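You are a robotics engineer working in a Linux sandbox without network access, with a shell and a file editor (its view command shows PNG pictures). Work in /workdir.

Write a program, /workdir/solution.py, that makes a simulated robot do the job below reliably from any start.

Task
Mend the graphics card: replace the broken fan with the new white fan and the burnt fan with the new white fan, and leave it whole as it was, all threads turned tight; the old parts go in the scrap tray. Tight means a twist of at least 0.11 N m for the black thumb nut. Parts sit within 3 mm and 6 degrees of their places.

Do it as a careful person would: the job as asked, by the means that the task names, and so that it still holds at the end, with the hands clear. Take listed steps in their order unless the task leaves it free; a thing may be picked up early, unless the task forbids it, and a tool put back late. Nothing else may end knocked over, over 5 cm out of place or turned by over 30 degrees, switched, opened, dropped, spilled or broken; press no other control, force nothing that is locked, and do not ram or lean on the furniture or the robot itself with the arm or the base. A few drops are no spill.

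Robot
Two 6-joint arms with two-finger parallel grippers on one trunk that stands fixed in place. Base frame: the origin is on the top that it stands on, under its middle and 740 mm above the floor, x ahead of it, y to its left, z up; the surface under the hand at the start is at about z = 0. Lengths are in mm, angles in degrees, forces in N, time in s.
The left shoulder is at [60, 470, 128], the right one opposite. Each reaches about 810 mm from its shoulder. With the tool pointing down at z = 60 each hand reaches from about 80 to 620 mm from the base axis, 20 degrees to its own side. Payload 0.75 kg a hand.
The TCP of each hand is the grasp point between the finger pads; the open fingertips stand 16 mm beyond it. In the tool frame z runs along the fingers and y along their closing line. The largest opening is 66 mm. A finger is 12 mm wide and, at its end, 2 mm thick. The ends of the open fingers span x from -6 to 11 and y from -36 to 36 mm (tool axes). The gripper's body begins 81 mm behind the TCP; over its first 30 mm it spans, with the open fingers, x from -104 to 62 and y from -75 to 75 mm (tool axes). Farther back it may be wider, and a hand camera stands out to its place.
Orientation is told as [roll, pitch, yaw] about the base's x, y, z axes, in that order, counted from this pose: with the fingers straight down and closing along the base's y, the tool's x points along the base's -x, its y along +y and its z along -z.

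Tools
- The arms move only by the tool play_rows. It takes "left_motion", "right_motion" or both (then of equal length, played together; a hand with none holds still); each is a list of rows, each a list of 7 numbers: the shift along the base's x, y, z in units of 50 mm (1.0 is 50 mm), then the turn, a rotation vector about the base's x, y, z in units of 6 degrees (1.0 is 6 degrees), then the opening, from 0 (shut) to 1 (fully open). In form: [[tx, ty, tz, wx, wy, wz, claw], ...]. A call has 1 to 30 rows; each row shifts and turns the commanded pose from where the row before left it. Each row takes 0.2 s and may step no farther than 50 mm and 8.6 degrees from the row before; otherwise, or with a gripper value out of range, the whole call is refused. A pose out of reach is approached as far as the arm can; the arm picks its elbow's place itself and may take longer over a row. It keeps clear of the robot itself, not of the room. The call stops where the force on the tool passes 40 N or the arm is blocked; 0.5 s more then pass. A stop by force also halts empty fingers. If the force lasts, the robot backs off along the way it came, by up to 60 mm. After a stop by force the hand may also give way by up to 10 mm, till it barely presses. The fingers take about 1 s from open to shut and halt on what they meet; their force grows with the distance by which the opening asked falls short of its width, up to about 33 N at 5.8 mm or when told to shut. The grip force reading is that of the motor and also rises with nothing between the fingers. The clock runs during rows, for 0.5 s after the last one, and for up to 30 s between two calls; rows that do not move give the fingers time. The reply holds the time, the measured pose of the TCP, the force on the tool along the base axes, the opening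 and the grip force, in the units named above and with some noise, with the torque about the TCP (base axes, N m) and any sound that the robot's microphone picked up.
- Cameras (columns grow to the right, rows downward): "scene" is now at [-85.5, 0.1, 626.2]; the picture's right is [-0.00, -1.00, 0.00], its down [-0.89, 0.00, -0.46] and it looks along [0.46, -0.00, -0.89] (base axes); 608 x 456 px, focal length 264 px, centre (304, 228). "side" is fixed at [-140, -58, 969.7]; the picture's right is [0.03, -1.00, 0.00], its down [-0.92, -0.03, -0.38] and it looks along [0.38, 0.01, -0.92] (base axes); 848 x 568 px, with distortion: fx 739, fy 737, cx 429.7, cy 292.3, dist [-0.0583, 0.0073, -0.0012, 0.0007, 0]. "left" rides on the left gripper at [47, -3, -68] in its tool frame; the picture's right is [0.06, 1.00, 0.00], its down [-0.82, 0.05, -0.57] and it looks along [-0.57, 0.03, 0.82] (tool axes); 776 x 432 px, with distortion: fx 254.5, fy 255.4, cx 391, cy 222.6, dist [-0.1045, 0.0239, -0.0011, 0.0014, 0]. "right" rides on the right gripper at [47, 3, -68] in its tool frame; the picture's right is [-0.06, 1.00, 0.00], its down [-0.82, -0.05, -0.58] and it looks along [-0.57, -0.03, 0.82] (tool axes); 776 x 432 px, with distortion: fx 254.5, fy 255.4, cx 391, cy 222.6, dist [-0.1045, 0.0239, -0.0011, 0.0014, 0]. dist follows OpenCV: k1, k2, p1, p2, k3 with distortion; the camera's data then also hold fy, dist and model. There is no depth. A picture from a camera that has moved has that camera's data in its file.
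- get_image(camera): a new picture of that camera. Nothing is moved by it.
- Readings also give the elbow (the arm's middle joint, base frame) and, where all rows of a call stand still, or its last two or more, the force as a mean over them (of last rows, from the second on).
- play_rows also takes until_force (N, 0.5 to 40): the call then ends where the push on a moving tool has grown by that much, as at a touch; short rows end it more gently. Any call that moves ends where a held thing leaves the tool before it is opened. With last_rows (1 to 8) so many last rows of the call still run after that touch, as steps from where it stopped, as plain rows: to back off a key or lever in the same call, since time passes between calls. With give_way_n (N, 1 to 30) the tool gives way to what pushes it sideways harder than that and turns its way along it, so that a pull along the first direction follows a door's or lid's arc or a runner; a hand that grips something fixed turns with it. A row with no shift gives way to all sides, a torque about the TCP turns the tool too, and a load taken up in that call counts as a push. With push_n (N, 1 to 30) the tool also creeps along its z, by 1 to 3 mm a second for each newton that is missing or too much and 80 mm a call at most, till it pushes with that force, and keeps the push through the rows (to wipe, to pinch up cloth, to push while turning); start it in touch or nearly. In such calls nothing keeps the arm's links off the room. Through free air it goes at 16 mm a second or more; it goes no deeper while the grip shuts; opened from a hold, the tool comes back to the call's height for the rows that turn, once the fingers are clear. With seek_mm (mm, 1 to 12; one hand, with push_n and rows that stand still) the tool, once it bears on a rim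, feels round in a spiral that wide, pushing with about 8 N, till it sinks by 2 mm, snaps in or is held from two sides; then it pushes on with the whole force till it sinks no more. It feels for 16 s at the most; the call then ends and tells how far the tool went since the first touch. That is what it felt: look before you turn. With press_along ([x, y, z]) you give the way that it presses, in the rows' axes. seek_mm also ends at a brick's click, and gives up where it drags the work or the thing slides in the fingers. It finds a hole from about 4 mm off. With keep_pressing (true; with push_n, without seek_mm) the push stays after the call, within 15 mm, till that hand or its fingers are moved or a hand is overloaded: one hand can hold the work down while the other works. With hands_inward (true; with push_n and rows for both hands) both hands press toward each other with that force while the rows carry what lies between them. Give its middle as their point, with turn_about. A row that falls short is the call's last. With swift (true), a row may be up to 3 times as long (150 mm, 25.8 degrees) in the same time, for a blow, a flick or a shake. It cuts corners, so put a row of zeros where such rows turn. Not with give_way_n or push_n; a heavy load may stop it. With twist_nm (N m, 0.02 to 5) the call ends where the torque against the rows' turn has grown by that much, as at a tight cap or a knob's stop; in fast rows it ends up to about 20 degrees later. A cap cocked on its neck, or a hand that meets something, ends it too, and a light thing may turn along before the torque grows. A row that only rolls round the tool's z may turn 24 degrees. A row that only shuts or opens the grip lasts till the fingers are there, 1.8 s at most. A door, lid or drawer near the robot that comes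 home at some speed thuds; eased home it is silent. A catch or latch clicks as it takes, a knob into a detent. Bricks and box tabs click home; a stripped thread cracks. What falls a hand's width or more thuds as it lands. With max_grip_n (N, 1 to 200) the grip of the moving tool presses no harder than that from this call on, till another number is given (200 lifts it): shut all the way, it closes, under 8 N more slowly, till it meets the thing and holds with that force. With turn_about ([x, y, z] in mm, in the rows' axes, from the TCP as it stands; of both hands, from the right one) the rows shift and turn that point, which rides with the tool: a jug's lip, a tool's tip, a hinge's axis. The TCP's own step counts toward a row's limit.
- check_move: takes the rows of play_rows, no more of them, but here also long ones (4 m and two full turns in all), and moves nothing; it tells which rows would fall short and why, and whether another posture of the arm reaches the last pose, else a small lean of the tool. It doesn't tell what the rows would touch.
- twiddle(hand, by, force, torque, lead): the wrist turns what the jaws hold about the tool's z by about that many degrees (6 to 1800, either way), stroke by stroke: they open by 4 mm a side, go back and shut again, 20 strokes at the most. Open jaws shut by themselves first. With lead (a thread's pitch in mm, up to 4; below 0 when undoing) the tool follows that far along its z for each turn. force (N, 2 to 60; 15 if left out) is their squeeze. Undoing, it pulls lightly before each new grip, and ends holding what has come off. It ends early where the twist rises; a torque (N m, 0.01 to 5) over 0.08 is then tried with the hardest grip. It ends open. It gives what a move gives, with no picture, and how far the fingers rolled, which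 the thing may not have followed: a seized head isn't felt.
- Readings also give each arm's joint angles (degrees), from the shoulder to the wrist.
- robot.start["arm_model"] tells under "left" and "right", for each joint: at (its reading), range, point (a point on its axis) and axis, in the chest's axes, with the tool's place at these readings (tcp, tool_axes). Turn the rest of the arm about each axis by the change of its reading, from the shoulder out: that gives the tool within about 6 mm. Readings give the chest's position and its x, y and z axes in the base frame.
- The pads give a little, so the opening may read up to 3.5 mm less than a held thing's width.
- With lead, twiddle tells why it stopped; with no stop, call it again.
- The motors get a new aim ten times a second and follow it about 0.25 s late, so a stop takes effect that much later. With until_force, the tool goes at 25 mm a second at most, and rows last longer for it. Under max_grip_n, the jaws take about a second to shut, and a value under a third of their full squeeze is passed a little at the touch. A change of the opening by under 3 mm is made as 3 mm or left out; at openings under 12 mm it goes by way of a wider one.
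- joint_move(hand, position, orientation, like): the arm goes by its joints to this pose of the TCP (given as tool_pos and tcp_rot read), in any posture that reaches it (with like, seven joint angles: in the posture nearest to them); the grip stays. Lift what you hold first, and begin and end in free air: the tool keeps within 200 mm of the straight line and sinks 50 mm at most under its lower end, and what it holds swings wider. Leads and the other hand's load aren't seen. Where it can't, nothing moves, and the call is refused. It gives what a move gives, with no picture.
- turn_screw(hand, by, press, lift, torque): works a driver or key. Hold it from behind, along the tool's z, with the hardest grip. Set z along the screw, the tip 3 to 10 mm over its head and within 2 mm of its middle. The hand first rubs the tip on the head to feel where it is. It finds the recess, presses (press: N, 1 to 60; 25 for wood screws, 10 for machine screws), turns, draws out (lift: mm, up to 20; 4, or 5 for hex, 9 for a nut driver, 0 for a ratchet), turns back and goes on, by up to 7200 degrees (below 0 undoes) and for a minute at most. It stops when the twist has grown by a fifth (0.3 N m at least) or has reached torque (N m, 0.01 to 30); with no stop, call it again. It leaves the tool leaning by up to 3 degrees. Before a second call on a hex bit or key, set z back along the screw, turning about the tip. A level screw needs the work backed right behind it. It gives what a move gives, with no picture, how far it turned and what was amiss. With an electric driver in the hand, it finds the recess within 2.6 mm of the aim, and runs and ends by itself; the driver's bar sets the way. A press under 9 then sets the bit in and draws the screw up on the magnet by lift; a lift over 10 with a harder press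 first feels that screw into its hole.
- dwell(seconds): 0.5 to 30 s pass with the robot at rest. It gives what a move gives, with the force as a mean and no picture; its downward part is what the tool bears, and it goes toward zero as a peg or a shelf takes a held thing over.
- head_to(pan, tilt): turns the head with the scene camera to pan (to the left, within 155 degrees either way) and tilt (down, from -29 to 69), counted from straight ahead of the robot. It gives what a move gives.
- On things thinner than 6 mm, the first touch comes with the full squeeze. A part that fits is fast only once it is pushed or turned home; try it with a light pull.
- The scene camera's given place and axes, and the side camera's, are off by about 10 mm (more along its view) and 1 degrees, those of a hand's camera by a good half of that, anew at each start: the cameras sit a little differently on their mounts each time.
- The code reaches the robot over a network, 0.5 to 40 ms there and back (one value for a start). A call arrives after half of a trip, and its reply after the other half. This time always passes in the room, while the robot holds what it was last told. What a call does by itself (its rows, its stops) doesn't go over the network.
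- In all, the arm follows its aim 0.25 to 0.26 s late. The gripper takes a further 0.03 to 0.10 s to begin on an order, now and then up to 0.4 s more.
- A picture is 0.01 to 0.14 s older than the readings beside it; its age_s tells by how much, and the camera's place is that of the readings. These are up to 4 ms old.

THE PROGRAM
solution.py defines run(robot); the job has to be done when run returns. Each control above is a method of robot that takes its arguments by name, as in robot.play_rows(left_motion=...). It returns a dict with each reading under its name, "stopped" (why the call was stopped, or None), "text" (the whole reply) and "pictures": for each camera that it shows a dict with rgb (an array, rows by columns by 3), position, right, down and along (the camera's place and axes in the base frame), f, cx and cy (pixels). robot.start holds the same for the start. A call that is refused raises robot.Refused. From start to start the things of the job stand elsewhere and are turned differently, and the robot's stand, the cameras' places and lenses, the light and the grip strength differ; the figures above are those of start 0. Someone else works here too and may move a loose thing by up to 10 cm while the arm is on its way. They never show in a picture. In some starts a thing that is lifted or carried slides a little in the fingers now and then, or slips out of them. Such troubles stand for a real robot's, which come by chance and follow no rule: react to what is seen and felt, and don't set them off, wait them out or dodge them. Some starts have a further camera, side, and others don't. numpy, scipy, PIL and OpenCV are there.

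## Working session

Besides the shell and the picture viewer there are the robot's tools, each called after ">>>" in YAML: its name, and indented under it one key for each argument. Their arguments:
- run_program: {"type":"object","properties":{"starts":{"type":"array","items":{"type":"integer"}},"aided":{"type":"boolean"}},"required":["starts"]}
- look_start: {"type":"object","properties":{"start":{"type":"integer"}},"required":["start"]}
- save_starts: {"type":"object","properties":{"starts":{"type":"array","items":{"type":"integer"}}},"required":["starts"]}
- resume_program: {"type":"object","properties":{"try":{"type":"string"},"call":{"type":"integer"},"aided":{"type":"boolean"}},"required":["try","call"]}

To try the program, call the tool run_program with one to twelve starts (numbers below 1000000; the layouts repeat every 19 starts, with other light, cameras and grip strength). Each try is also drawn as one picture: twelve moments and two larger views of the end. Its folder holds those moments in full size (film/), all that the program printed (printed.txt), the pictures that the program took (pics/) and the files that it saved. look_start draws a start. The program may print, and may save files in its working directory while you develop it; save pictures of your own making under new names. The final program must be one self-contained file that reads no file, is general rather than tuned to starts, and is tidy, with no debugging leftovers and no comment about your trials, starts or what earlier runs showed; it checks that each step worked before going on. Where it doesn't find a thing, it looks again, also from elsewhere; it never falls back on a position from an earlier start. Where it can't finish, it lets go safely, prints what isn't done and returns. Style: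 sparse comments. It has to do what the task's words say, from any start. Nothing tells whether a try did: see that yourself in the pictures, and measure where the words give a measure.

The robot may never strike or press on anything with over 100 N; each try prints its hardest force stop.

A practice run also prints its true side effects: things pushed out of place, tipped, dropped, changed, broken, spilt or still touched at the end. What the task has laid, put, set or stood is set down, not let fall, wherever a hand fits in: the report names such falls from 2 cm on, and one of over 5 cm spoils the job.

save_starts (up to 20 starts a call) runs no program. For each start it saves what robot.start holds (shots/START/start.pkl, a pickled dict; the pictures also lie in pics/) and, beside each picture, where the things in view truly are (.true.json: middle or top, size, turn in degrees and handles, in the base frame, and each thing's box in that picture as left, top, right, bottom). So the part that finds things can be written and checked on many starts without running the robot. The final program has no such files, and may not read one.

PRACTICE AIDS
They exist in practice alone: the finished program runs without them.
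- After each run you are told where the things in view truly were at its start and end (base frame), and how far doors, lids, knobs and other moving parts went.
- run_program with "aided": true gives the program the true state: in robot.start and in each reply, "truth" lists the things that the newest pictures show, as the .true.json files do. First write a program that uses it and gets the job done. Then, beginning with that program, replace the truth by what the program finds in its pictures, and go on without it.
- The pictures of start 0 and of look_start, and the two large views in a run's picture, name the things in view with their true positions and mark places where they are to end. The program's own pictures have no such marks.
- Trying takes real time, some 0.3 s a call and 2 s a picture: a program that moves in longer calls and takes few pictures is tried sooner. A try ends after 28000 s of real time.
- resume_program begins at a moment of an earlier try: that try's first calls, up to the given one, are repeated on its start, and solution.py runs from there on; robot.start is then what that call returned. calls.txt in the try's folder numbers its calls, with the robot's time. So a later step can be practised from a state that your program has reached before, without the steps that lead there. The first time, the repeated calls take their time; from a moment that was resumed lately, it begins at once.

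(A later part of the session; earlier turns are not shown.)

```bash
cd /workdir; cat src/d_arm.py
```

```text
# ---------------------------------------------------------------- the arms

def finger_edges(width):
    E = np.vstack([line([8.54, 2.16, 14], [15.74, 18, -22], [1, 0, .5], 1.6),
                   line([6.5, .04, 15.12], [.5, -.06, 14.9], [0, -.2, 1], .75),
                   line([-2.23, .15, 13], [-23.28, 6.02, -45], [-1, 0, 0], 2)])
    E[:, 1] += width / 2
    return np.vstack([E, E * np.tile([1, -1, 1], 3)])


def camera_mount(view, given, width):
    """The hand camera's true pose in the tool's frame, from the fingers in its picture."""
    E, light = finger_edges(width), view.rgb.max(2)
    soft = cv2.GaussianBlur(np.clip(light, 40, 100), (0, 0), 2)
    across = view.normals(inv(given), E)[1]
    shifts = np.array(list(itertools.product(range(-12, 13), range(-12, 13), range(-20, 21, 2))))
    uv = view.project(apply(inv(given), E[:, :3]) - shifts[:, None])
    best = shifts[(sample(soft, uv + 3 * across) - sample(soft, uv - 3 * across)).mean(1).argmax()]
    x, _, _, share = fit(view, lambda x: inv(given @ twist(x)), lambda *_: [(-light, E)],
                         np.diag([6, 6, 10, .75, .75, .75]) ** 2, (6, 3, 2, 2), np.r_[best, 0, 0, 0])
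    return given @ twist(x), share


def about_pads(x):
    return flat(0, 0, 10) @ twist(x) @ flat(0, 0, -10)


def polyline(points):
    return np.vstack([np.linspace(a, b, 8) for a, b in zip(points, points[1:])])


def round_trunk(A, B):
    """Corners that keep the way between two poses off the trunk."""
    gaps = np.hypot(*np.linspace(A[:2, 3], B[:2, 3]).T)
    if gaps.min() > min(170, gaps[0], gaps[-1]) - 5:
        return []
    x = np.clip(max(A[0, 3], B[0, 3]), 140, 170)
    return [flat(x - P[0, 3], 0) @ P for P in (A, B) if P[0, 3] < x - 10]


class Chain:
    """An arm's kinematics."""

    def __init__(self, start, hand):
        model, chest = start['arm_model'][hand], np.array(start['chest position'])
        self.zero = np.array(model['at'])[JOINTS]
        self.points = np.array(model['point'])[JOINTS] + chest
        self.axes = np.array(model['axis'])[JOINTS]
        self.axes /= np.linalg.norm(self.axes, axis=1)[:, None]
        self.tool = pose(Rotation.from_matrix(np.array(model['tool_axes']).T).as_matrix(), model['tcp'] + chest)

    def links(self, q):
        turns = [pose(R, p - R @ p) for p, R in zip(self.points, rot(self.axes * (q - self.zero)[:, None]))]
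        return np.array(list(itertools.accumulate(turns, np.matmul)))

    def fk(self, q):
        return self.links(q)[-1] @ self.tool

    def jacobian(self, q, ahead=0.):
        links = self.links(q)
        axes = np.einsum('nij,nj->ni', links[:, :3, :3], self.axes)
        points = np.einsum('nij,nj->ni', links[:, :3, :3], self.points) + links[:, :3, 3]
        point = apply(links[-1] @ self.tool, [0, 0, ahead])
        return np.vstack([np.radians(np.cross(axes, point - points)).T, axes.T])

    def ik(self, T, q):
        for _ in range(60):
            step = np.linalg.solve(self.jacobian(q), diff(T, self.fk(q)))
            q = q + step / max(1, abs(step).max() / 12)
            if abs(step).max() < 1e-3:
                return q
        raise Trouble('a pose is out of reach')


class Arm:
    """Moves one arm in true poses.

    The joints' offsets from their readings are estimated from the pictures, together with the pose of the
    thing looked at. Their sag and friction are learned as the arm moves, and the aim leads them by that much.
    """
    FRICTION = np.array([.36, .68, .35, .06, .06, .4])
    SCATTER = np.array([.1, .12, .18, .08, .08, .15])

    def __init__(self, robot, hand):
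        self.robot, self.hand = robot, hand
        self.chain = Chain(robot.start, hand)
        self.shoulder = self.chain.points[1]
        self.rest = down([300, np.sign(self.shoulder[1]) * 440, 240])
        self.read(robot.start)
        self.command, self.aim, self.opening, self.usual = self.reading, self.q, 1., self.joints
        self.drag = np.c_[np.zeros(6), self.FRICTION]
        self.drag_P = np.array([np.diag(s) ** 2 for s in zip([.15, .4, .3, .1, .1, .15], [.1, .2, .1, 0, 0, .12])])
        self.offsets, self.card_offsets, self.q_seen = np.zeros(6), np.zeros(6), self.q
        self.P = np.diag([1, 1.5, 1.5, 2.5, 2.5, 3] + [0] * 6) ** 2
        self.subject = self.held = self.hold = self.view = None
        self.in_step, self.busy = False, False
        self.given_mount = self.mount = inv(self.reading) @ View(robot.start['pictures'][hand]).T
        self.clockwise = -np.sign(self.chain.jacobian(self.q)[5, 5])

    def read(self, reply):
        self.position, self.angles = reply[self.hand + '_tool_pos'], reply[self.hand + '_tcp_rot']
        self.joints = reply[self.hand + '_joint angles']
        self.reading = pose(Rotation.from_euler('xyz', self.angles, degrees=True).as_matrix() @ DOWN, self.position)
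        self.q = self.chain.ik(self.reading, np.array(self.joints)[JOINTS])
        self.width = reply[self.hand + '_grip_width']
        self.torque = -np.dot(reply[self.hand + '_moment'], self.reading[:3, 2])
        self.borne = reply[self.hand + '_ft_force'][2]
        self.r = reply  #dev

    def at(self):
        return self.chain.fk(self.q + self.offsets)

    # Reach

    def stretch(self, T):
        return np.linalg.norm(apply(T, [0, 0, -HAND]) - self.shoulder)

    def outward(self, T):
        way = (T[:3, 3] - self.shoulder) * [1, 1, 0]
        return way / np.linalg.norm(way)

    def bearing(self, T):
        return np.degrees(np.arctan2(*self.outward(T)[1::-1]))

    def handy_yaw(self, T, period):
        """Of the frame's like turns, the one that twists the wrist least."""
        twisted = heading(T) - self.bearing(T)
        return wrap(twisted, period) - twisted

    def cramp(self, T):
        """How much too near the gripper's body comes to the arm's own foot or to the trunk, or the forearm to the trunk."""
        x, y, _ = apply(inv(T), [[*self.shoulder[:2], T[2, 3] + 95], [0, 0, T[2, 3] + 95]]).T
        forearm = np.hypot(*np.linspace(self.shoulder, apply(T, [0, 0, -HAND]))[:, :2].T).min()
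        return max(0, 95 - forearm, *[100, 40] - np.hypot(np.maximum(abs(x + 21) - 83, 0), np.maximum(abs(y) - 75, 0)))

    def strain(self, T):
        """The cramp, and how much too far the elbow is folded or too nearly the wrist is straight."""
        if self.stretch(T) > REACH:
            return 3 * self.cramp(T)
        q = self.chain.ik(T, np.array(self.usual)[JOINTS])
        return 3 * self.cramp(T) + 8 * max(0, q[2] - 150, 30 - q[4])

    def within_reach(self, T):
        axis = np.cross(self.outward(T), [0, 0, 1])
        leaned = (pose(rot(axis * angle) @ T[:3, :3], T[:3, 3]) for angle in range(60))
        return next((L for L in leaned if self.stretch(L) <= REACH + 4), T)

    # Commands

    def sync(self):
        """Makes the commanded pose known again, as it is not at first, after a stop or after falling short."""
        self.command, self.aim, self.in_step = self.reading, self.q, False
        with contextlib.suppress(self.robot.Refused):
            self.read(self.robot.joint_move(hand=self.hand, position=self.position, orientation=self.angles, like=self.joints))
            self.in_step = True
        self.drag_P[:, 0, 0] += .15 ** 2

    def unwind(self):
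        """Goes back to the usual posture from one with the wrist flipped over."""
        self.move(self.within_reach(up(self.at(), 220 - self.at()[2, 3])))
        rest = self.rest[:3, 3].tolist()
        self.read(self.robot.joint_move(hand=self.hand, position=rest, orientation=[0, 0, 0], like=self.usual))
        self.sync()

    def play(self, aims, opening=None):
        self.opening = self.opening if opening is None else opening
        rows, start, here = [], self.q, self.at()
        for aim in aims:
            step = diff(self.chain.fk(aim), self.command)
            most = 8.2 if (aim - self.aim)[:5].any() else 23.6
            n = int(max(np.linalg.norm(step[:3]) / 48, np.linalg.norm(step[3:]) / most)) + 1
            rows += [(step / n / [50, 50, 50, 6, 6, 6]).tolist() + [float(self.opening)]] * n
            self.command, self.aim = self.chain.fk(aim), aim
        stopped = None
        while rows and not stopped:
            reply = self.robot.play_rows(**{self.hand + '_motion': rows[:30]})
            self.read(reply)
            rows, stopped = rows[30:], reply['stopped']
            dev_reply(self, reply)  #dev
        self.drag_P[:, 0, 0] += (.006 * abs(self.q - start)[:5].max()) ** 2
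        if stopped:
            self.command, self.aim, self.in_step = self.reading, self.q, False
        if self.held and self.width < self.held.width - 5:
            lost, self.held = self.held, None
            lost.lose((self.at() if stopped else here) @ self.hold)
            self.subject = None
            raise Trouble(f'the {lost.name} slipped out of the fingers')
        if stopped:
            raise Trouble(stopped)

    def lead(self, q, way=0):
        lever = self.chain.jacobian(q)[2]
        sag, loaded = lever * [0, .11, .14, 0, 0, 0], (lever + 7.8) * [0, -.068, 0, 0, 0, 0]
        return sag + self.drag[:, 0] + way * (self.drag[:, 1] + loaded)

    def learn(self, way, freed=False):
        miss = self.aim - self.q - self.lead(self.q, way)
        if not self.in_step or abs(miss).max() > 2:
            return
        for j in np.flatnonzero((abs(way) > .99) | WRIST & freed):
            h, P = np.array([1, way[j]]), self.drag_P[j]
            P[0, 0] += (.3 * self.SCATTER[j]) ** 2
            gain = P @ h / (h @ P @ h + self.SCATTER[j] ** 2)
            self.drag[j] += gain * miss[j]
            P -= np.outer(gain, h @ P)

    def grip(self, opening):
        self.play([self.aim], opening)

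    def relax(self):
        self.play([self.q + self.lead(self.q)])

    def roll(self, by):
        self.play(np.linspace(self.aim, self.aim + [0, 0, 0, 0, 0, by * self.clockwise], int(abs(by) / 23.5) + 2)[1:])

    def roll_to(self, angle):
        self.roll(angle - self.aim[5] * self.clockwise)

    def move(self, *goals, step=35., opening=None):
        """Straight lines through free air; the last joint takes its own way so that it stays in range."""
        q, aims, arm = self.q + self.offsets, [], np.array([1, 1, 1, 1, 1, 0])
        for goal in goals:
            end = self.chain.ik(goal, q)
            end[5] = np.clip(wrap(end[5]), -172, 172)
            start, spin = self.chain.fk(q * arm), np.array([q[5], end[5]])
            d = diff(self.chain.fk(end * arm), start)
            turn = d[3:] + [0, 0, self.clockwise * (spin[0] - spin[1])]
            n = int(max(np.linalg.norm(d[:3]) / step, np.linalg.norm(turn) / 7.5)) + 1
            for s in np.arange(1, n + 1) / n:
                p = self.chain.ik(pose(rot(d[3:] * s) @ start[:3, :3], start[:3, 3] + d[:3] * s), q * arm)
                p[5] += spin @ [1 - s, s]
                way, q = np.clip((p - q) / .05, -1, 1), p
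                aims.append(q - self.offsets + self.lead(q - self.offsets, way))
        self.play(aims + aims[-1:], opening)
        if (abs(self.aim - self.q)[:5] > [2, 3, 3, 1, 1]).any():
            dev('   FELL SHORT', self.aim - self.q)  #dev
            self.sync()
        else:
            self.learn(way)

    def swing(self, T, opening=None):
        """For turning the hand from down to level and back, where the forearm rolls a long way."""
        here = self.at()
        d = diff(T, here)
        self.move(*[pose(rot(d[3:] * s) @ here[:3, :3], here[:3, 3] + d[:3] * s) for s in np.arange(1, 15) / 14], opening=opening)

    def beside_middle(self):
        side = np.sign(self.shoulder[1])
        return down([MEETING[0], side * 200, MEETING[2]], -90 * side)

    def travel(self, T, opening=None):
        if slant(self.at()) > 55:
            self.move(self.at() @ flat(0, 0, -35), step=12)
            self.swing(self.beside_middle())
        here, goals = self.at(), [T]
        if apart(here, T) > 25 or np.linalg.norm(diff(here, T)[3:]) > 20:
            start, end = (up(P, max(0, TRAVEL_Z - P[2, 3])) for P in (here, T))
            corners = start, *round_trunk(start, end), end
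            goals = [P for P in corners if not np.allclose(P, here) and not np.allclose(P, T)] + goals
        self.move(*map(self.within_reach, goals), opening=opening)

    # Fine moves

    def nudge(self, dq, rows=2, shake=False):
        """A small step of the joints; a shake of the last one frees the wrist, which then needs no lead."""
        sticky = ~(WRIST & shake)
        way = np.sign(dq) * (abs(dq) > [.01, .01, .01, .02, .02, .15]) * sticky
        half = self.drag[:, 1] / 2
        resting = np.clip(self.aim - self.q - self.lead(self.q), -half, half) * (way == 0) * sticky
        aims = self.q + self.lead(self.q + dq, way) + resting + np.outer(np.linspace(0, 1, rows) if rows > 2 else (1, 1), dq)
        aims[0, 5] += 1.5 * shake
        self.play(aims)
        return way

    def settle(self, T, side=.6, height=1., tilt=1., yaw=.5):
        """Brings the fingertips to the pose, leaving as many of the sticky joints alone as it can."""
        weights, tips, drag = np.array([20, 20, 1 / height, 1 / tilt, 1 / tilt, 10]), flat(0, 0, TIP), self.drag.copy()
        for attempt in range(12):
            miss, J = diff(T @ tips, self.at() @ tips), self.chain.jacobian(self.q + self.offsets, TIP)
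            if attempt and miss[2] < -1.5 and self.borne > 20:
                self.drag = drag
                raise Trouble('something is in the way of the hand')
            for large in ([], [1], [0], [2], [0, 1], [1, 2], [0, 2], [0, 1, 2]):
                used, dq = large + [3, 4, 5], np.zeros(6)
                dq[used] = np.linalg.lstsq(weights[:, None] * J[:, used], weights * miss, rcond=None)[0]
                left = miss - J @ dq
                if max(abs(left[2]) / height, np.hypot(*left[3:5]) / tilt) < 1 + (attempt / 7) ** 2 and np.hypot(*left[:2]) < .1:
                    break
            if not large and np.hypot(*miss[:2]) < side and abs(miss[5]) < yaw:
                break
            if abs(dq).max() > 4:
                self.move(T, step=15)
            else:
                q0 = self.q  #dev
                self.learn(self.nudge(dq, shake=True), freed=True)
                if VERBOSE: dev('      nudge', miss, dq, self.q - q0 - dq)  #dev
        dev('   settle', attempt, -diff(T @ tips, self.at() @ tips))  #dev
        miss = diff(T @ tips, self.at() @ tips)
        if np.linalg.norm(miss[:3]) > 4 or abs(miss[5]) > yaw + 3:
            raise Trouble('the hand does not get to its place')

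    def plumb(self, q):
        """Joint step that lowers the fingertips straight by 1 mm, with the shoulder and the wrist alone."""
        dq, used = np.zeros(6), [1, 3, 4, 5]
        dq[used] = np.linalg.solve(self.chain.jacobian(q, TIP)[np.ix_([0, 1, 2, 5], used)], [0, 0, -1, 0])
        return dq

    def above(self, T, by):
        """The pose from which sinking by that much leads to T."""
        q = self.chain.ik(T, self.q)
        return self.chain.fk(q - by * self.plumb(q - by / 2 * self.plumb(q)))

    def sink(self, by):
        """Returns the share of the way that the hand went."""
        q, before = self.q + self.offsets, apply(self.at(), [0, 0, TIP])[2]
        self.nudge(by * self.plumb(q + by / 2 * self.plumb(q)), 2 + int(abs(by) / 3))
        return (before - apply(self.at(), [0, 0, TIP])[2]) / by

    def give(self):
        """The way down that one degree of the shoulder makes: a measure for light pushes."""
        return 1 / abs(self.plumb(self.q)[1])

    def touch_down(self, limit, share=.65):
        floor = self.at()[2, 3] - limit
        while self.sink(self.give()) > share:
            if self.at()[2, 3] < floor:
                raise Trouble('nothing bears the part')

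    def steer(self, T, shake=0.):
        """The shoulder's aim creeps down, to a light push at most, while the wrist keeps the fingertips over T.

        Returns whether something bears the hand.
        """
        J, tips = self.chain.jacobian(self.q + self.offsets, TIP), flat(0, 0, TIP)
        miss, way = diff(T @ tips, self.at() @ tips)[[0, 1, 5]], np.zeros(6)
        way[1] = -np.sign(J[2, 1])

        def push():
            return (self.aim - self.q - self.lead(self.q, way))[1] * way[1]

        aim = self.aim + way * (np.clip(push() + .25, 0, .9) - push())
        dq = np.r_[0, 0, 0, .7 * np.linalg.solve(J[[0, 1, 5], 3:], miss)]
        sticky = np.sign(dq) * (abs(dq) > [0, 0, 0, .04, .04, .2]) * (not shake)
        aim = np.where(WRIST & ((sticky != 0) | bool(shake)), self.q + dq + self.lead(self.q, sticky), aim)
        self.play(aim + np.outer([shake, -shake, 0] if shake else [0, 0], np.arange(6) == 5))
        if VERBOSE: dev('      steer', miss, round(push(), 2), self.r[self.hand + '_ft_force'])  #dev
        return push() > .65

    def lift(self, by):
        goal = self.at()[2, 3] + by
        for _ in range(5):
            if self.at()[2, 3] < goal - 3:
                self.sink(self.at()[2, 3] - goal)
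        return self.at()[2, 3] > goal - by / 2

    # Holding

    def grasp(self, thing, grip):
        """Shuts the fingers on a thing; grip is the pose meant for the tool in the thing's frame."""
        self.grip(0)
        self.subject = None
        if abs(self.width + 1.5 - thing.width) > 2.5:
            raise Trouble(f'the fingers did not close on the {thing.name}')
        self.held, self.hold = thing, twist(diff(inv(self.at()) @ thing.T @ grip) * [1, 0, 1, 0, 1, 0]) @ inv(grip)
        thing.seated, thing.handled, thing.failed_grips = False, True, []

    def release(self, room):
        self.relax()
        thing, self.held, self.subject = self.held, None, None
        thing.T = self.at() @ self.hold
        self.grip(min(1, (thing.width + room) / 66))

    def carried(self):
        return self.at() @ self.hold

    # Seeing

    def snap(self):
        picture = self.robot.get_image(camera=self.hand)['pictures'][self.hand]
        dev_picture(self, picture)  #dev
        return View(picture)

    def picture(self, with_load=False):
        view, to_camera = self.snap(), inv(self.mount)
        rim = polyline(np.array([[-30, 8, -62], [-1.5, 0, 15], [8.4, 0, 15.2], [8.4, 1.8, 15.2], [18.5, 24, -36],
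                                 [22, 45, -45], [20, 70, -60]]) + [0, self.width / 2, 0])
        for side in (1, -1):
            uv = view.project(apply(to_camera, rim * [1, side, 1]))
            far = uv[-1, 0] + side * 600
            view.hide(np.vstack([uv, [far, uv[-1, 1]], [far, 900], [uv[0, 0], 900]]))
        if self.held and not with_load:
            loop = polyline(np.array([[1, 1, 0], [1, -1, 0], [-1, -1, 0], [-1, 1, 0], [1, 1, 0]]))
            for z in (0, .5, 1):
                view.hide(view.project(apply(to_camera @ self.hold, (loop + [0, 0, z]) * self.held.size)))
        return view

    def calibrate(self):
        self.mount, share = camera_mount(self.snap(), self.given_mount, self.width)
        dev('   mount', self.hand, diff(inv(self.given_mount) @ self.mount), share)  #dev
        return share > .6

    def seen(self, T):
        return inv(self.at() @ self.mount) @ T

    def refine(self, thing, T, start):
        """Fits the thing and the joints' offsets to the picture; returns merit, pose, offsets and covariance."""
        way = abs(self.q - self.q_seen)[:5].max()
        drift = np.r_[np.array([.06, .06, .06, .15, .15]) + .01 * way, .05 + .001 * way, .1, .1, 0, 0, 0, .02]
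        x, P = np.r_[np.zeros(6), diff(inv(thing.T) @ T)], self.P + np.diag(drift ** 2)
        propped = thing.fallen and (slant(T) > 1 or T[2, 3] > 1)
        tracked = thing is self.subject and np.hypot(*x[6:8]) < 8 and abs(x[11]) < 5
        if tracked:
            T = thing.T
        else:
            T, spread = (T, thing.fallen_spread) if propped else (level(T), thing.spread)
            x, P = np.zeros(12), linalg.block_diag(P[:6, :6], np.diag(spread) ** 2)
            if not thing.fallen:
                x[8] = (T - thing.T)[2, 3]
                T = up(T, -x[8])
        x[6:8] += start

        def place(x):
            return inv(self.chain.fk(self.q + self.offsets + x[:6]) @ self.mount) @ T @ twist(x[6:])

        x, P, count, share = fit(self.view, place, thing.edges, P, thing.reaches, x)
        doubt = np.trace(np.linalg.inv(np.linalg.inv(P)[6:, 6:])[:2, :2]) ** .5
        FITS.append((count, round(float(share), 2), round(float(doubt), 1)))  #dev
        sound = count >= thing.least * (1 - .3 * tracked) and share > thing.least_share - .15 * tracked and doubt < 2.5
        merit = count * share ** 3 * sound * thing.trust(self.view, place(x)) * (1 - .1 * propped)
        return merit, T @ twist(x[6:]), self.offsets + x[:6], P

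    def locate(self, thing, places, span, limit, allowed):
        attitudes, least = (thing.attitudes, .65) if len(places) > 1 else ([np.eye(4)], .45)
        found = [(score, T @ D) for T in places for score, D in
                 match(self.view, self.seen(T), thing.near, span, thing.turns(limit), thing.step, thing.in_sight)]
        found = sorted((item for item in found if item[0] > least and allowed(item[1])), key=lambda item: -item[0])
        fits = [self.refine(thing, T @ attitude, start)
                for _, T in found[:2 + min(len(places), 12)] for start in thing.starts for attitude in attitudes]
        fits = [result for result in fits if result[0] and allowed(result[1])]
        dev_look(self, thing, found, fits)  #dev
        return [(*result, thing.overturned) for result in fits]

    def look(self, thing, span=40, allowed=lambda T: True):
        """Finds a thing near its last known place, lying anyhow if it fell; corrects its pose and the joints' offsets."""
        self.view, faces, limit = self.picture(), [thing.overturned], thing.turn_limit
        rounds = [[thing.T], [up(thing.T, z) for z in thing.heights]]
        if thing.fallen and thing is not self.subject:
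            rounds, span, limit = thing.landings(), span + 30, 90
            faces = [face for face in thing.faces if face != thing.overturned] + faces
        for places in filter(None, rounds):
            fits = []
            for thing.overturned in faces:
                fits += self.locate(thing, places, span, limit, allowed)
            if fits:
                _, thing.T, self.offsets, self.P, thing.overturned = max(fits, key=lambda result: result[0])
                self.subject, self.q_seen = thing, self.q
                return True
        return False

    def height_above(self, thing):
        """The tool's height in a thing's frame, by the camera alone."""
        X, P = self.seen(thing.T), np.diag([3, 3, 6, 1, 1, 1]) ** 2
        x = fit(self.picture(), lambda x: X @ twist(x), thing.edges, P, thing.reaches, np.zeros(6))[0]
        return inv(self.mount @ X @ twist(x))[2, 3]

    def inspect(self):
        """Measures how the held thing sits in the fingers, where it may have slid or swung."""
        thing, view = self.held, self.picture(with_load=True)

        def fit_from(hold, start):
            x, _, count, share = fit(view, lambda x: inv(self.mount) @ about_pads(x) @ hold, thing.edges,
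                                     np.diag(thing.play) ** 2, thing.reaches_held, np.array(start, float))
            FITS.append((count * share - np.linalg.norm(x), count, round(share, 2), x))  #dev
            return (count * share - np.linalg.norm(x)) * (count >= thing.least_held and share > .6), about_pads(x) @ hold

        for swings in ([0], [-12, 12, -24, 24, -36, 36]):
            fits = [fit_from(about_pads([0, 0, 0, 0, swing, 0]) @ self.hold, [dx, 0, dz, 0, 0, 0])
                    for swing in swings for dx in (0, -3, 3) for dz in (0, 4)]
            merit, hold = max(fits, key=lambda result: result[0])
            dev('   inspect', thing.name, swings, *max(FITS, key=lambda f: f[0])[1:]); FITS.clear()  #dev
            if merit > 0:
                self.hold = hold
                return
```

```bash
cd /workdir; sed -n 1,360p src/e_job.py
```

```text
# ---------------------------------------------------------------- the job

class Job:
    def __init__(self, robot):
        self.robot = robot
        self.arms = [Arm(robot, 'left'), Arm(robot, 'right')]
        self.card, self.tray = Card(), Tray('scrap tray')
        self.old, self.new, self.spots, self.taken = {}, {}, {}, []
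        self.card_from_head, self.clear, self.free_end, self.failures = None, None, 1, 0

    # Moving about

    def park(self, arm):
        arm.travel(arm.rest)
        arm.busy = False

    def use(self, arm):
        for other in self.arms:
            if other.busy and other is not arm:
                self.park(other)
            other.busy = other is arm
        return arm

    def other(self, arm):
        return self.arms[arm is self.arms[0]]

    def nearest(self, T):
        return min(self.arms, key=lambda arm: np.linalg.norm(T[:3, 3] - arm.shoulder))

    def home_of(self, part):
        return level(self.card.T) @ part.home

    def place_of(self, thing):
        return self.home_of(thing) if thing.seated else thing.T if slant(thing.T) > 5 else level(thing.T)

    def near_end(self, arm):
        return -np.sign(arm.outward(self.card.T) @ self.card.T[:3, 0])

    # Finding things

    def overview(self, turn=0):
        """A picture of the bench from the head, which looks from elsewhere at each turn."""
        self.use(None)
        if turn % 4 == 3 and 'side' in self.robot.start['pictures']:
            return View(self.robot.get_image(camera='side')['pictures']['side'])
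        self.robot.head_to(pan=(0, 20, -20, 0)[turn % 4], tilt=(63, 60, 60, 68)[turn % 4])
        picture = self.robot.get_image(camera='scene')['pictures']['scene']
        dev_picture(None, picture)  #dev
        return View(picture)

    def others(self, thing):
        return [other for other in (self.tray, *self.card.parts) if other is not thing and (other.seated or other.T is not None)]

    def lookalikes(self, thing):
        """Where things are known to be that could be taken for this one."""
        if thing is self.card:
            return []
        kinds = (Tray, Shroud) if isinstance(thing, (Tray, Shroud)) else type(thing)
        return [self.place_of(other) for other in self.others(thing) if isinstance(other, kinds)]

    def candidates(self, thing, view, camera, centre, span):
        """Places that look like the thing from afar, the likeliest first."""
        step = max(1.5, min(4, thing.size[1] / 10))
        found = match(view, inv(camera) @ centre, thing.far, span, thing.turns(50), step)
        dev('   candidates', thing.name, [(round(float(s), 2), (centre @ D)[:2, 3].round().tolist()) for s, D in found[:5]])  #dev
        found = [(score - apart(D, np.eye(4)) / 1500, centre @ D) for score, D in found if score > thing.likeness]
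        return [T for _, T in sorted(found, key=lambda item: -item[0])
                if -120 < T[0, 3] < 420 and not printed(view, inv(camera) @ T)
                and all(apart(T, other) > 1.6 * thing.size[1] for other in self.lookalikes(thing))]

    def guesses(self, arm, thing, known):
        """Places to try for a thing: where it was, what the raised hand and the head make out, then all round."""
        yield known
        centre, turn = level(known), self.failures
        self.use(arm).travel(down([*centre[:2, 3], 250], arm.bearing(centre) + 15 * turn * arm.clockwise))
        yield from self.candidates(thing, arm.picture(), arm.at() @ arm.mount, centre, 130)[:1]
        view = self.overview(turn)
        yield from self.candidates(thing, view, view.T, centre, 130 + 70 * (turn + 1) * thing.fallen)[:2 + turn // 2]
        for k in range(1, 10 if thing.fallen else 3):
            T = spiral(k + turn / 8, 55 if thing.fallen else 12) @ centre
            if np.hypot(*T[:2, 3]) > 130 and T[0, 3] < max(centre[0, 3], self.card.T[0, 3]) + 50:
                yield T

    def sight(self, arm, thing, stand, opening=None, close=False):
        """Takes the hand to a stand, given in the thing's frame, till it sees the thing from there."""
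        def unclaimed(T):
            return all(apart(T, other) > 25 or T[2, 3] > other[2, 3] + 9 and not isinstance(thing, Nut)
                       for other in self.lookalikes(thing))

        known = thing.T
        try:
            for thing.T in [known] if close else self.guesses(arm, thing, known):
                for _ in range(3):
                    self.use(arm).travel(level(thing.T) @ stand, opening)
                    if not arm.look(thing, 12 if close else 40, unclaimed):
                        break
                    if apart(arm.at(), level(thing.T) @ stand) < 15:
                        known = thing.T
                        return
                arm.subject = None
            raise Trouble(f'the {thing.name} is not to be seen')
        finally:
            thing.T = known

    def sight_card(self, arm, x, z=135.):
        """Looks at the card along its length, with the place x in the clear part of the picture."""
        yaw, arm.offsets = arm.handy_yaw(self.card.T, 180), arm.card_offsets
        self.sight(arm, self.card, flat(x, 0, 0, yaw) @ down([12, 0, z]), None if arm.held else 1)
        arm.card_offsets = arm.offsets

    def sight_home(self, arm, part):
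        for share, z in ((.2, 150), (.72, 115)):
            self.sight_card(arm, share * part.home[0, 3], z)

    def sight_tray(self, arm):
        over = level(self.tray.T) @ flat(0, 0, 0, arm.handy_yaw(self.tray.T, 180))
        back = .5 * max(0, arm.stretch(over @ down([0, 0, 150])) - REACH)
        self.sight(arm, self.tray, inv(level(self.tray.T)) @ over @ down([-back, 0, 150]), 1)

    # Getting ready

    def wake(self, arm):
        arm.sync()
        arm.move(arm.within_reach(up(arm.at(), 20)), opening=1)
        self.park(arm)
        for yaw in (30, -30, 60):
            if arm.calibrate():
                return
            arm.roll(yaw)
        raise Trouble('the fingers are not to be seen')

    def survey(self):
        for turn in range(4):
            view = self.overview(turn)
            for thing in (self.card, self.tray):
                thing.T = next(iter(self.candidates(thing, view, view.T, flat(200, 0, 0, -90), 560)), None)
                if thing.T is None:
                    break
            else:
                self.card_from_head = self.card.T
                return
        raise Trouble('the card and the scrap tray are not to be seen')

    def study_card(self):
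        """Views from several places tell each arm's joint offsets; the hubs' colours tell the bad fans."""
        hubs = dict.fromkeys(self.card.fans, 0)
        for arm in sorted(self.arms, key=lambda arm: arm is self.nearest(self.home_of(self.card.nuts[0]))):
            for x, z in ((20, 200), (-30, 135), (90, 135), (50, 130)):
                self.sight_card(arm, x * self.near_end(arm), z)
            for fan in hubs:
                hubs[fan] += hub_colour(arm.view, arm.seen(self.home_of(fan)))
        burnt = min(hubs, key=lambda fan: hubs[fan].sum())
        broken = min(set(hubs) - {burnt}, key=lambda fan: blueness(hubs[fan]))
        dev('   hubs', list(hubs.values()), broken.home[0, 3], burnt.home[0, 3])  #dev
        self.old, self.free_end = {'broken': broken, 'burnt': burnt}, np.sign((broken.home - burnt.home)[0, 3])
        for kind, fan in self.old.items():
            fan.name, fan.scrap = f'{kind} fan', True
            self.new[kind] = Fan('new fan', fan.home, seated=False)
        self.card.fans += self.new.values()

    def spot_for(self, part, arm):
        """A clear place on the bench within the arm's easy reach, kept for the part."""
        if (part, arm) in self.spots:
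            return self.spots[part, arm]
        (x, y), source, clear = BENCH, self.place_of(part), self.clear.copy()
        for thing, T in self.taken + [(other, self.place_of(other)) for other in self.others(part)]:
            clear &= box(*np.moveaxis(apply(inv(level(T)), np.stack([x, y, 0 * x], -1))[..., :2], -1, 0), *thing.size[:2]) > 0
        room = 4 * ndimage.distance_transform_edt(np.pad(clear, 1))[1:-1, 1:-1]
        reach = x - arm.shoulder[0] + 1j * (y - arm.shoulder[1])
        awkward = np.max([0 * x, 220 - abs(reach), abs(reach) - 470, 150 - np.hypot(x, y), x - self.card.T[0, 3]], 0)
        cost = awkward + np.hypot(x - source[0, 3], y - source[1, 3]) / 25
        options = []
        for yaw in range(-90, 90, 10):
            along = rot([0, 0, yaw])[:2, 0] * (part.size[0] - part.size[1]) / 4
            margin = np.min([ndimage.shift(room, s * along, order=1) for s in np.linspace(-1, 1, 7)], 0) - part.size[1]
            merit = np.minimum(margin, 45) - 200 * (margin < 14) - cost - abs(wrap(yaw - np.angle(reach, True), 180)) / 30
            i = np.unravel_index(merit.argmax(), merit.shape)
            options.append((merit[i], margin[i], flat(x[i], y[i], 0, yaw)))
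        _, margin, spot = max(options, key=lambda option: option[0])
        dev('   spot', part.name, arm.hand, round(margin), spot[:2, 3], round(heading(spot)))  #dev
        if margin < 14:
            raise Trouble(f'there is no room for the {part.name}')
        self.taken.append((part, spot))
        return self.spots.setdefault((part, arm), spot)

    def arm_for(self, part):
        return self.nearest(self.home_of(part))

    def make_room(self):
        view = self.overview(self.failures)
        rgb, seen = view.read(inv(view.T) @ flat(*(self.card_from_head - self.card.T)[:2, 3]), *BENCH, 0)
        blue = blueness(cv2.GaussianBlur(rgb, (0, 0), .7))
        self.clear, self.spots, self.taken = seen & (blue > .4 * np.percentile(blue, 70)), {}, [(self.card, self.card.T)]
        for part in (self.card.shroud, *self.card.nuts):
            self.spot_for(part, self.arm_for(part))

    # Picking up and setting down

    def turned_for(self, arm, part, grip, target):
        """The like turn of the target at which the fingers close across it, with the wrist least twisted."""
        yaw = round(heading(grip) / part.like_turn) * part.like_turn
        return target @ flat(0, 0, 0, arm.handy_yaw(target, 180 if part.period else 1) - yaw)

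    def blocked(self, part, tool):
        """How many points of the open hand would run into something else."""
        half = min(33, (part.width + part.room) / 2)
        points = apply(tool, [[x, side * y, z] for side in (-1, 1) for xs, y, z in (
            ((-5, 3, 11), half + 3, TIP), ((-5, 11), half - 4, TIP), ((-12, 15), half + 14, -15), ((-20, 18), half + 24, -36),
            ((-104, -20, 62), 75, -81), ((-104, 62), 25, -81)) for x in xs])

        def inside(T, half_x, half_y, top):
            x, y, z = apply(inv(T), points).T
            return (box(x, y, half_x, half_y) < 0) & (z < top)

        hit = points[:, 2] < -1
        for size in ((145, 60, 10), (135, 27, 26), (110, 32, SEAT_Z)):
            hit |= inside(self.card.T, *size)
        for other in self.others(part):
            hollow = inside(self.tray.T, 76, 46, 28) & (other is self.tray)
            hit |= inside(self.place_of(other), *other.size) & ~hollow
        return hit.sum()

    def hindrance(self, part, tool):
        failed = sum(apart(tool, T) < 10 and abs(wrap(heading(tool) - heading(T), 180)) < 20 for T in part.failed_grips)
        return 100 * self.blocked(part, tool) + 120 * failed

    def plan(self, part, source, target, arms, same_way=False):
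        """The cost, the arm and the grip that best suit both the part's place and its target."""
        options = []
        places = itertools.product(part.shifts, (0, 3)) if part.fallen else [(0, 0)]
        for arm, yaw, (shift, rise) in itertools.product(arms, range(0, 360, part.like_turn), places):
            goal = self.turned_for(arm, part, part.grip(yaw), target)
            for pitch in range(-39, 40, 3):
                grip = part.grip(yaw, pitch, shift, rise)
                twisted = abs(wrap(heading(source @ grip) - arm.bearing(source)))
                cost = (abs(pitch) + slant(source @ grip)) / 2 + twisted / 10 + 5 * max(0, twisted - 150)
                cost += 5 * sum(max(0, arm.stretch(up(T @ grip, 12)) - REACH) for T in (source, goal))
                cost += abs(shift) / 3 + 5 * rise + 50 * (same_way and not np.allclose(goal, target))
                options.append((cost, arm, grip, goal))
        best = np.inf, None, None
        for cost, arm, grip, goal in sorted(options, key=lambda option: option[0]):
            if cost < best[0] and (cost := cost + self.hindrance(part, source @ grip)) < best[0]:
                cost += arm.strain(source @ grip) + arm.strain(goal @ grip)
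                best = min(best, (cost, arm, grip), key=lambda option: option[0])
        dev('   plan', round(best[0]), best[1].hand, 'yaw', round(heading(best[2])), 'pitch', round(slant(best[2])), best[2][:2, 3].round())  #dev
        return best

    def come_over(self, arm, part):
        if part.seated:
            return self.sight_card(arm, np.clip(part.home[0, 3], -72, 72) if self.card.covered else 0)
        yaw = arm.handy_yaw(part.T, part.period or 1)
        self.sight(arm, part, flat(0, 0, 0, yaw) @ down([10, 0, 115 + 20 * part.fallen]), 1)
        if part in self.card.nuts and apart(part.T, self.home_of(part)) < 5:
            part.seated, part.fallen = True, False
            raise Trouble('the thumb nut is on its stud')
        if part in self.new.values() and not part.fallen:
            turns = [part.T @ flat(0, 0, 0, angle) for angle in (0, 90, 180, -90)]
            part.T, arm.subject = min(turns, key=lambda T: abs(blade_phase(arm.view, arm.seen(T)))), None

    def enclose(self, arm, part, place, grip):
        """Brings the open fingers round a part, along its own vertical."""
        hover, goal = part.size[2] - part.grip_z + 6, place @ grip
        if slant(place):
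            arm.settle(place @ up(grip, hover), side=1, height=2)
            arm.move(goal, step=4)
        else:
            arm.settle(arm.above(goal, hover), side=1, height=2)
            if arm.sink(hover) < .6:
                raise Trouble(f'the fingers meet something beside the {part.name}')
        arm.settle(goal)

    def take(self, arm, part, grip):
        stand, opening = up(grip, part.size[2] - part.grip_z + 18), min(1, (part.width + part.room) / 66)
        if part.seated:
            self.sight(arm, self.card, part.home @ stand, opening, close=True)
            part.T = self.home_of(part)
        else:
            part.failed_grips.append(self.place_of(part) @ grip)
            self.sight(arm, part, inv(level(part.T)) @ self.place_of(part) @ stand, opening, close=True)
        self.enclose(arm, part, self.place_of(part), grip)
        arm.grasp(part, grip)
        if not arm.lift(20):
            arm.release(part.room)
            part.lose(part.T)
            raise Trouble(f'the {part.name} is stuck')

    def holder(self, part):
        return next((self.use(arm) for arm in self.arms if arm.held is part), None)

    def draw_clear(self, arm, shroud):
        """Shut fingers in one of its holes draw the shroud to where it can be gripped."""
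        place, options = self.place_of(shroud), []
        for x, y in ((0, 30), (0, -30), (60, 0), (-60, 0), (50, 25), (50, -25), (-50, 25), (-50, -25)):
            goal = level(shroud.T) @ flat(x, y, -shroud.T[2, 3])
            outline = apply(inv(self.card.T) @ goal, [[x, y, 0] for x in range(-108, 109, 27) for y in (-27, 27)])
            overlap = np.maximum(0, -box(*outline.T[:2], *self.card.size[:2])).sum()
            options.append((self.plan(shroud, goal, goal, [arm])[0] + 3 * overlap + np.hypot(x, y) / 10, goal))
        goal = min(options, key=lambda option: option[0])[1]
        way = (goal - place)[:3, 3] * [1, 1, 0]
        pull = flat(*way * (1 + 17 / np.linalg.norm(way)))
        hooks = [flat(*apply(place, [x, 0, 2]), heading(place) + yaw) @ shroud.grip(0) for x in SEATS for yaw in (0, 180)]
        hook = min(hooks, key=lambda T: 3 * (arm.cramp(T) + arm.cramp(pull @ T)) + max(0, arm.stretch(T) - REACH)
                   + apart(T, place) / 4 + abs(wrap(heading(T) - arm.bearing(T))) / 10)
        dev('   draw', way, diff(inv(place) @ hook))  #dev
        arm.travel(up(hook, 25), opening=0)
        arm.settle(hook, side=3, height=1.5, tilt=3, yaw=5)
        arm.move(up(pull @ hook, -hook[2, 3] + TIP + 4), step=8)
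        shroud.lose(goal)
        arm.subject = None
        arm.lift(30)

    def turn_over(self, giver):
        """The hands meet level above the bench, where the other one takes the part by its top."""
        part, taker = giver.held, self.other(giver)
        side, had = np.sign(giver.shoulder[1]), inv(giver.hold)
        yaw = round(heading(had) / part.like_turn) * part.like_turn
        giver.travel(giver.beside_middle())
        giver.inspect()
        giver.swing(down(MEETING, -90 * side, -90) @ inv(part.grip(yaw)) @ inv(giver.hold))
        part.T, part.overturned = giver.carried() @ twist([0, 0, part.size[2], 180, 0, 0]), False
        crossed = part is not self.card.shroud
        facing_it = down(MEETING, 90 * side, -90) @ flat(0, 0, 0, 90 * side * crossed)
        along = had[0, 3] - np.copysign(35, had[0, 3])
        grip = min((flat(along * (not crossed), 0) @ part.grip(yaw) for yaw in range(0, 360, part.like_turn)),
                   key=lambda grip: np.linalg.norm(diff(part.T @ grip, facing_it)[3:]))
        taker.busy, taker.subject = True, None
        try:
            taker.travel(taker.beside_middle(), opening=min(1, (part.width + part.room) / 66))
            for back in (60, 30):
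                taker.swing(part.T @ up(grip, back))
                if not taker.look(part, 0 if back > 30 else 12):
                    raise Trouble(f'the other hand does not see the {part.name}')
                if part.overturned:
                    return giver
            self.enclose(taker, part, part.T, grip)
            taker.grasp(part, grip)
        finally:
            if not taker.held:
                part.overturned = not part.overturned
                self.use(giver)
        giver.held = None
        giver.grip(1)
        return self.use(taker)

    def recover(self, part):
        """Lays a fallen part on a clear place, the right way up."""
        arm = self.holder(part)
        if not arm:
            def best_of(arms):
                return self.plan(part, self.place_of(part), self.place_of(part), arms)

            arm = self.nearest(part.T)
            self.come_over(arm, part)
            if best_of([arm])[0] > best_of(self.arms)[0] + 15:
                arm = self.other(arm)
                self.come_over(arm, part)
            if best_of([arm])[0] > 100 and part is self.card.shroud:
                self.draw_clear(arm, part)
                self.come_over(arm, part)
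            self.take(arm, part, self.plan(part, self.place_of(part), self.spot_for(part, arm), [arm])[2])
```

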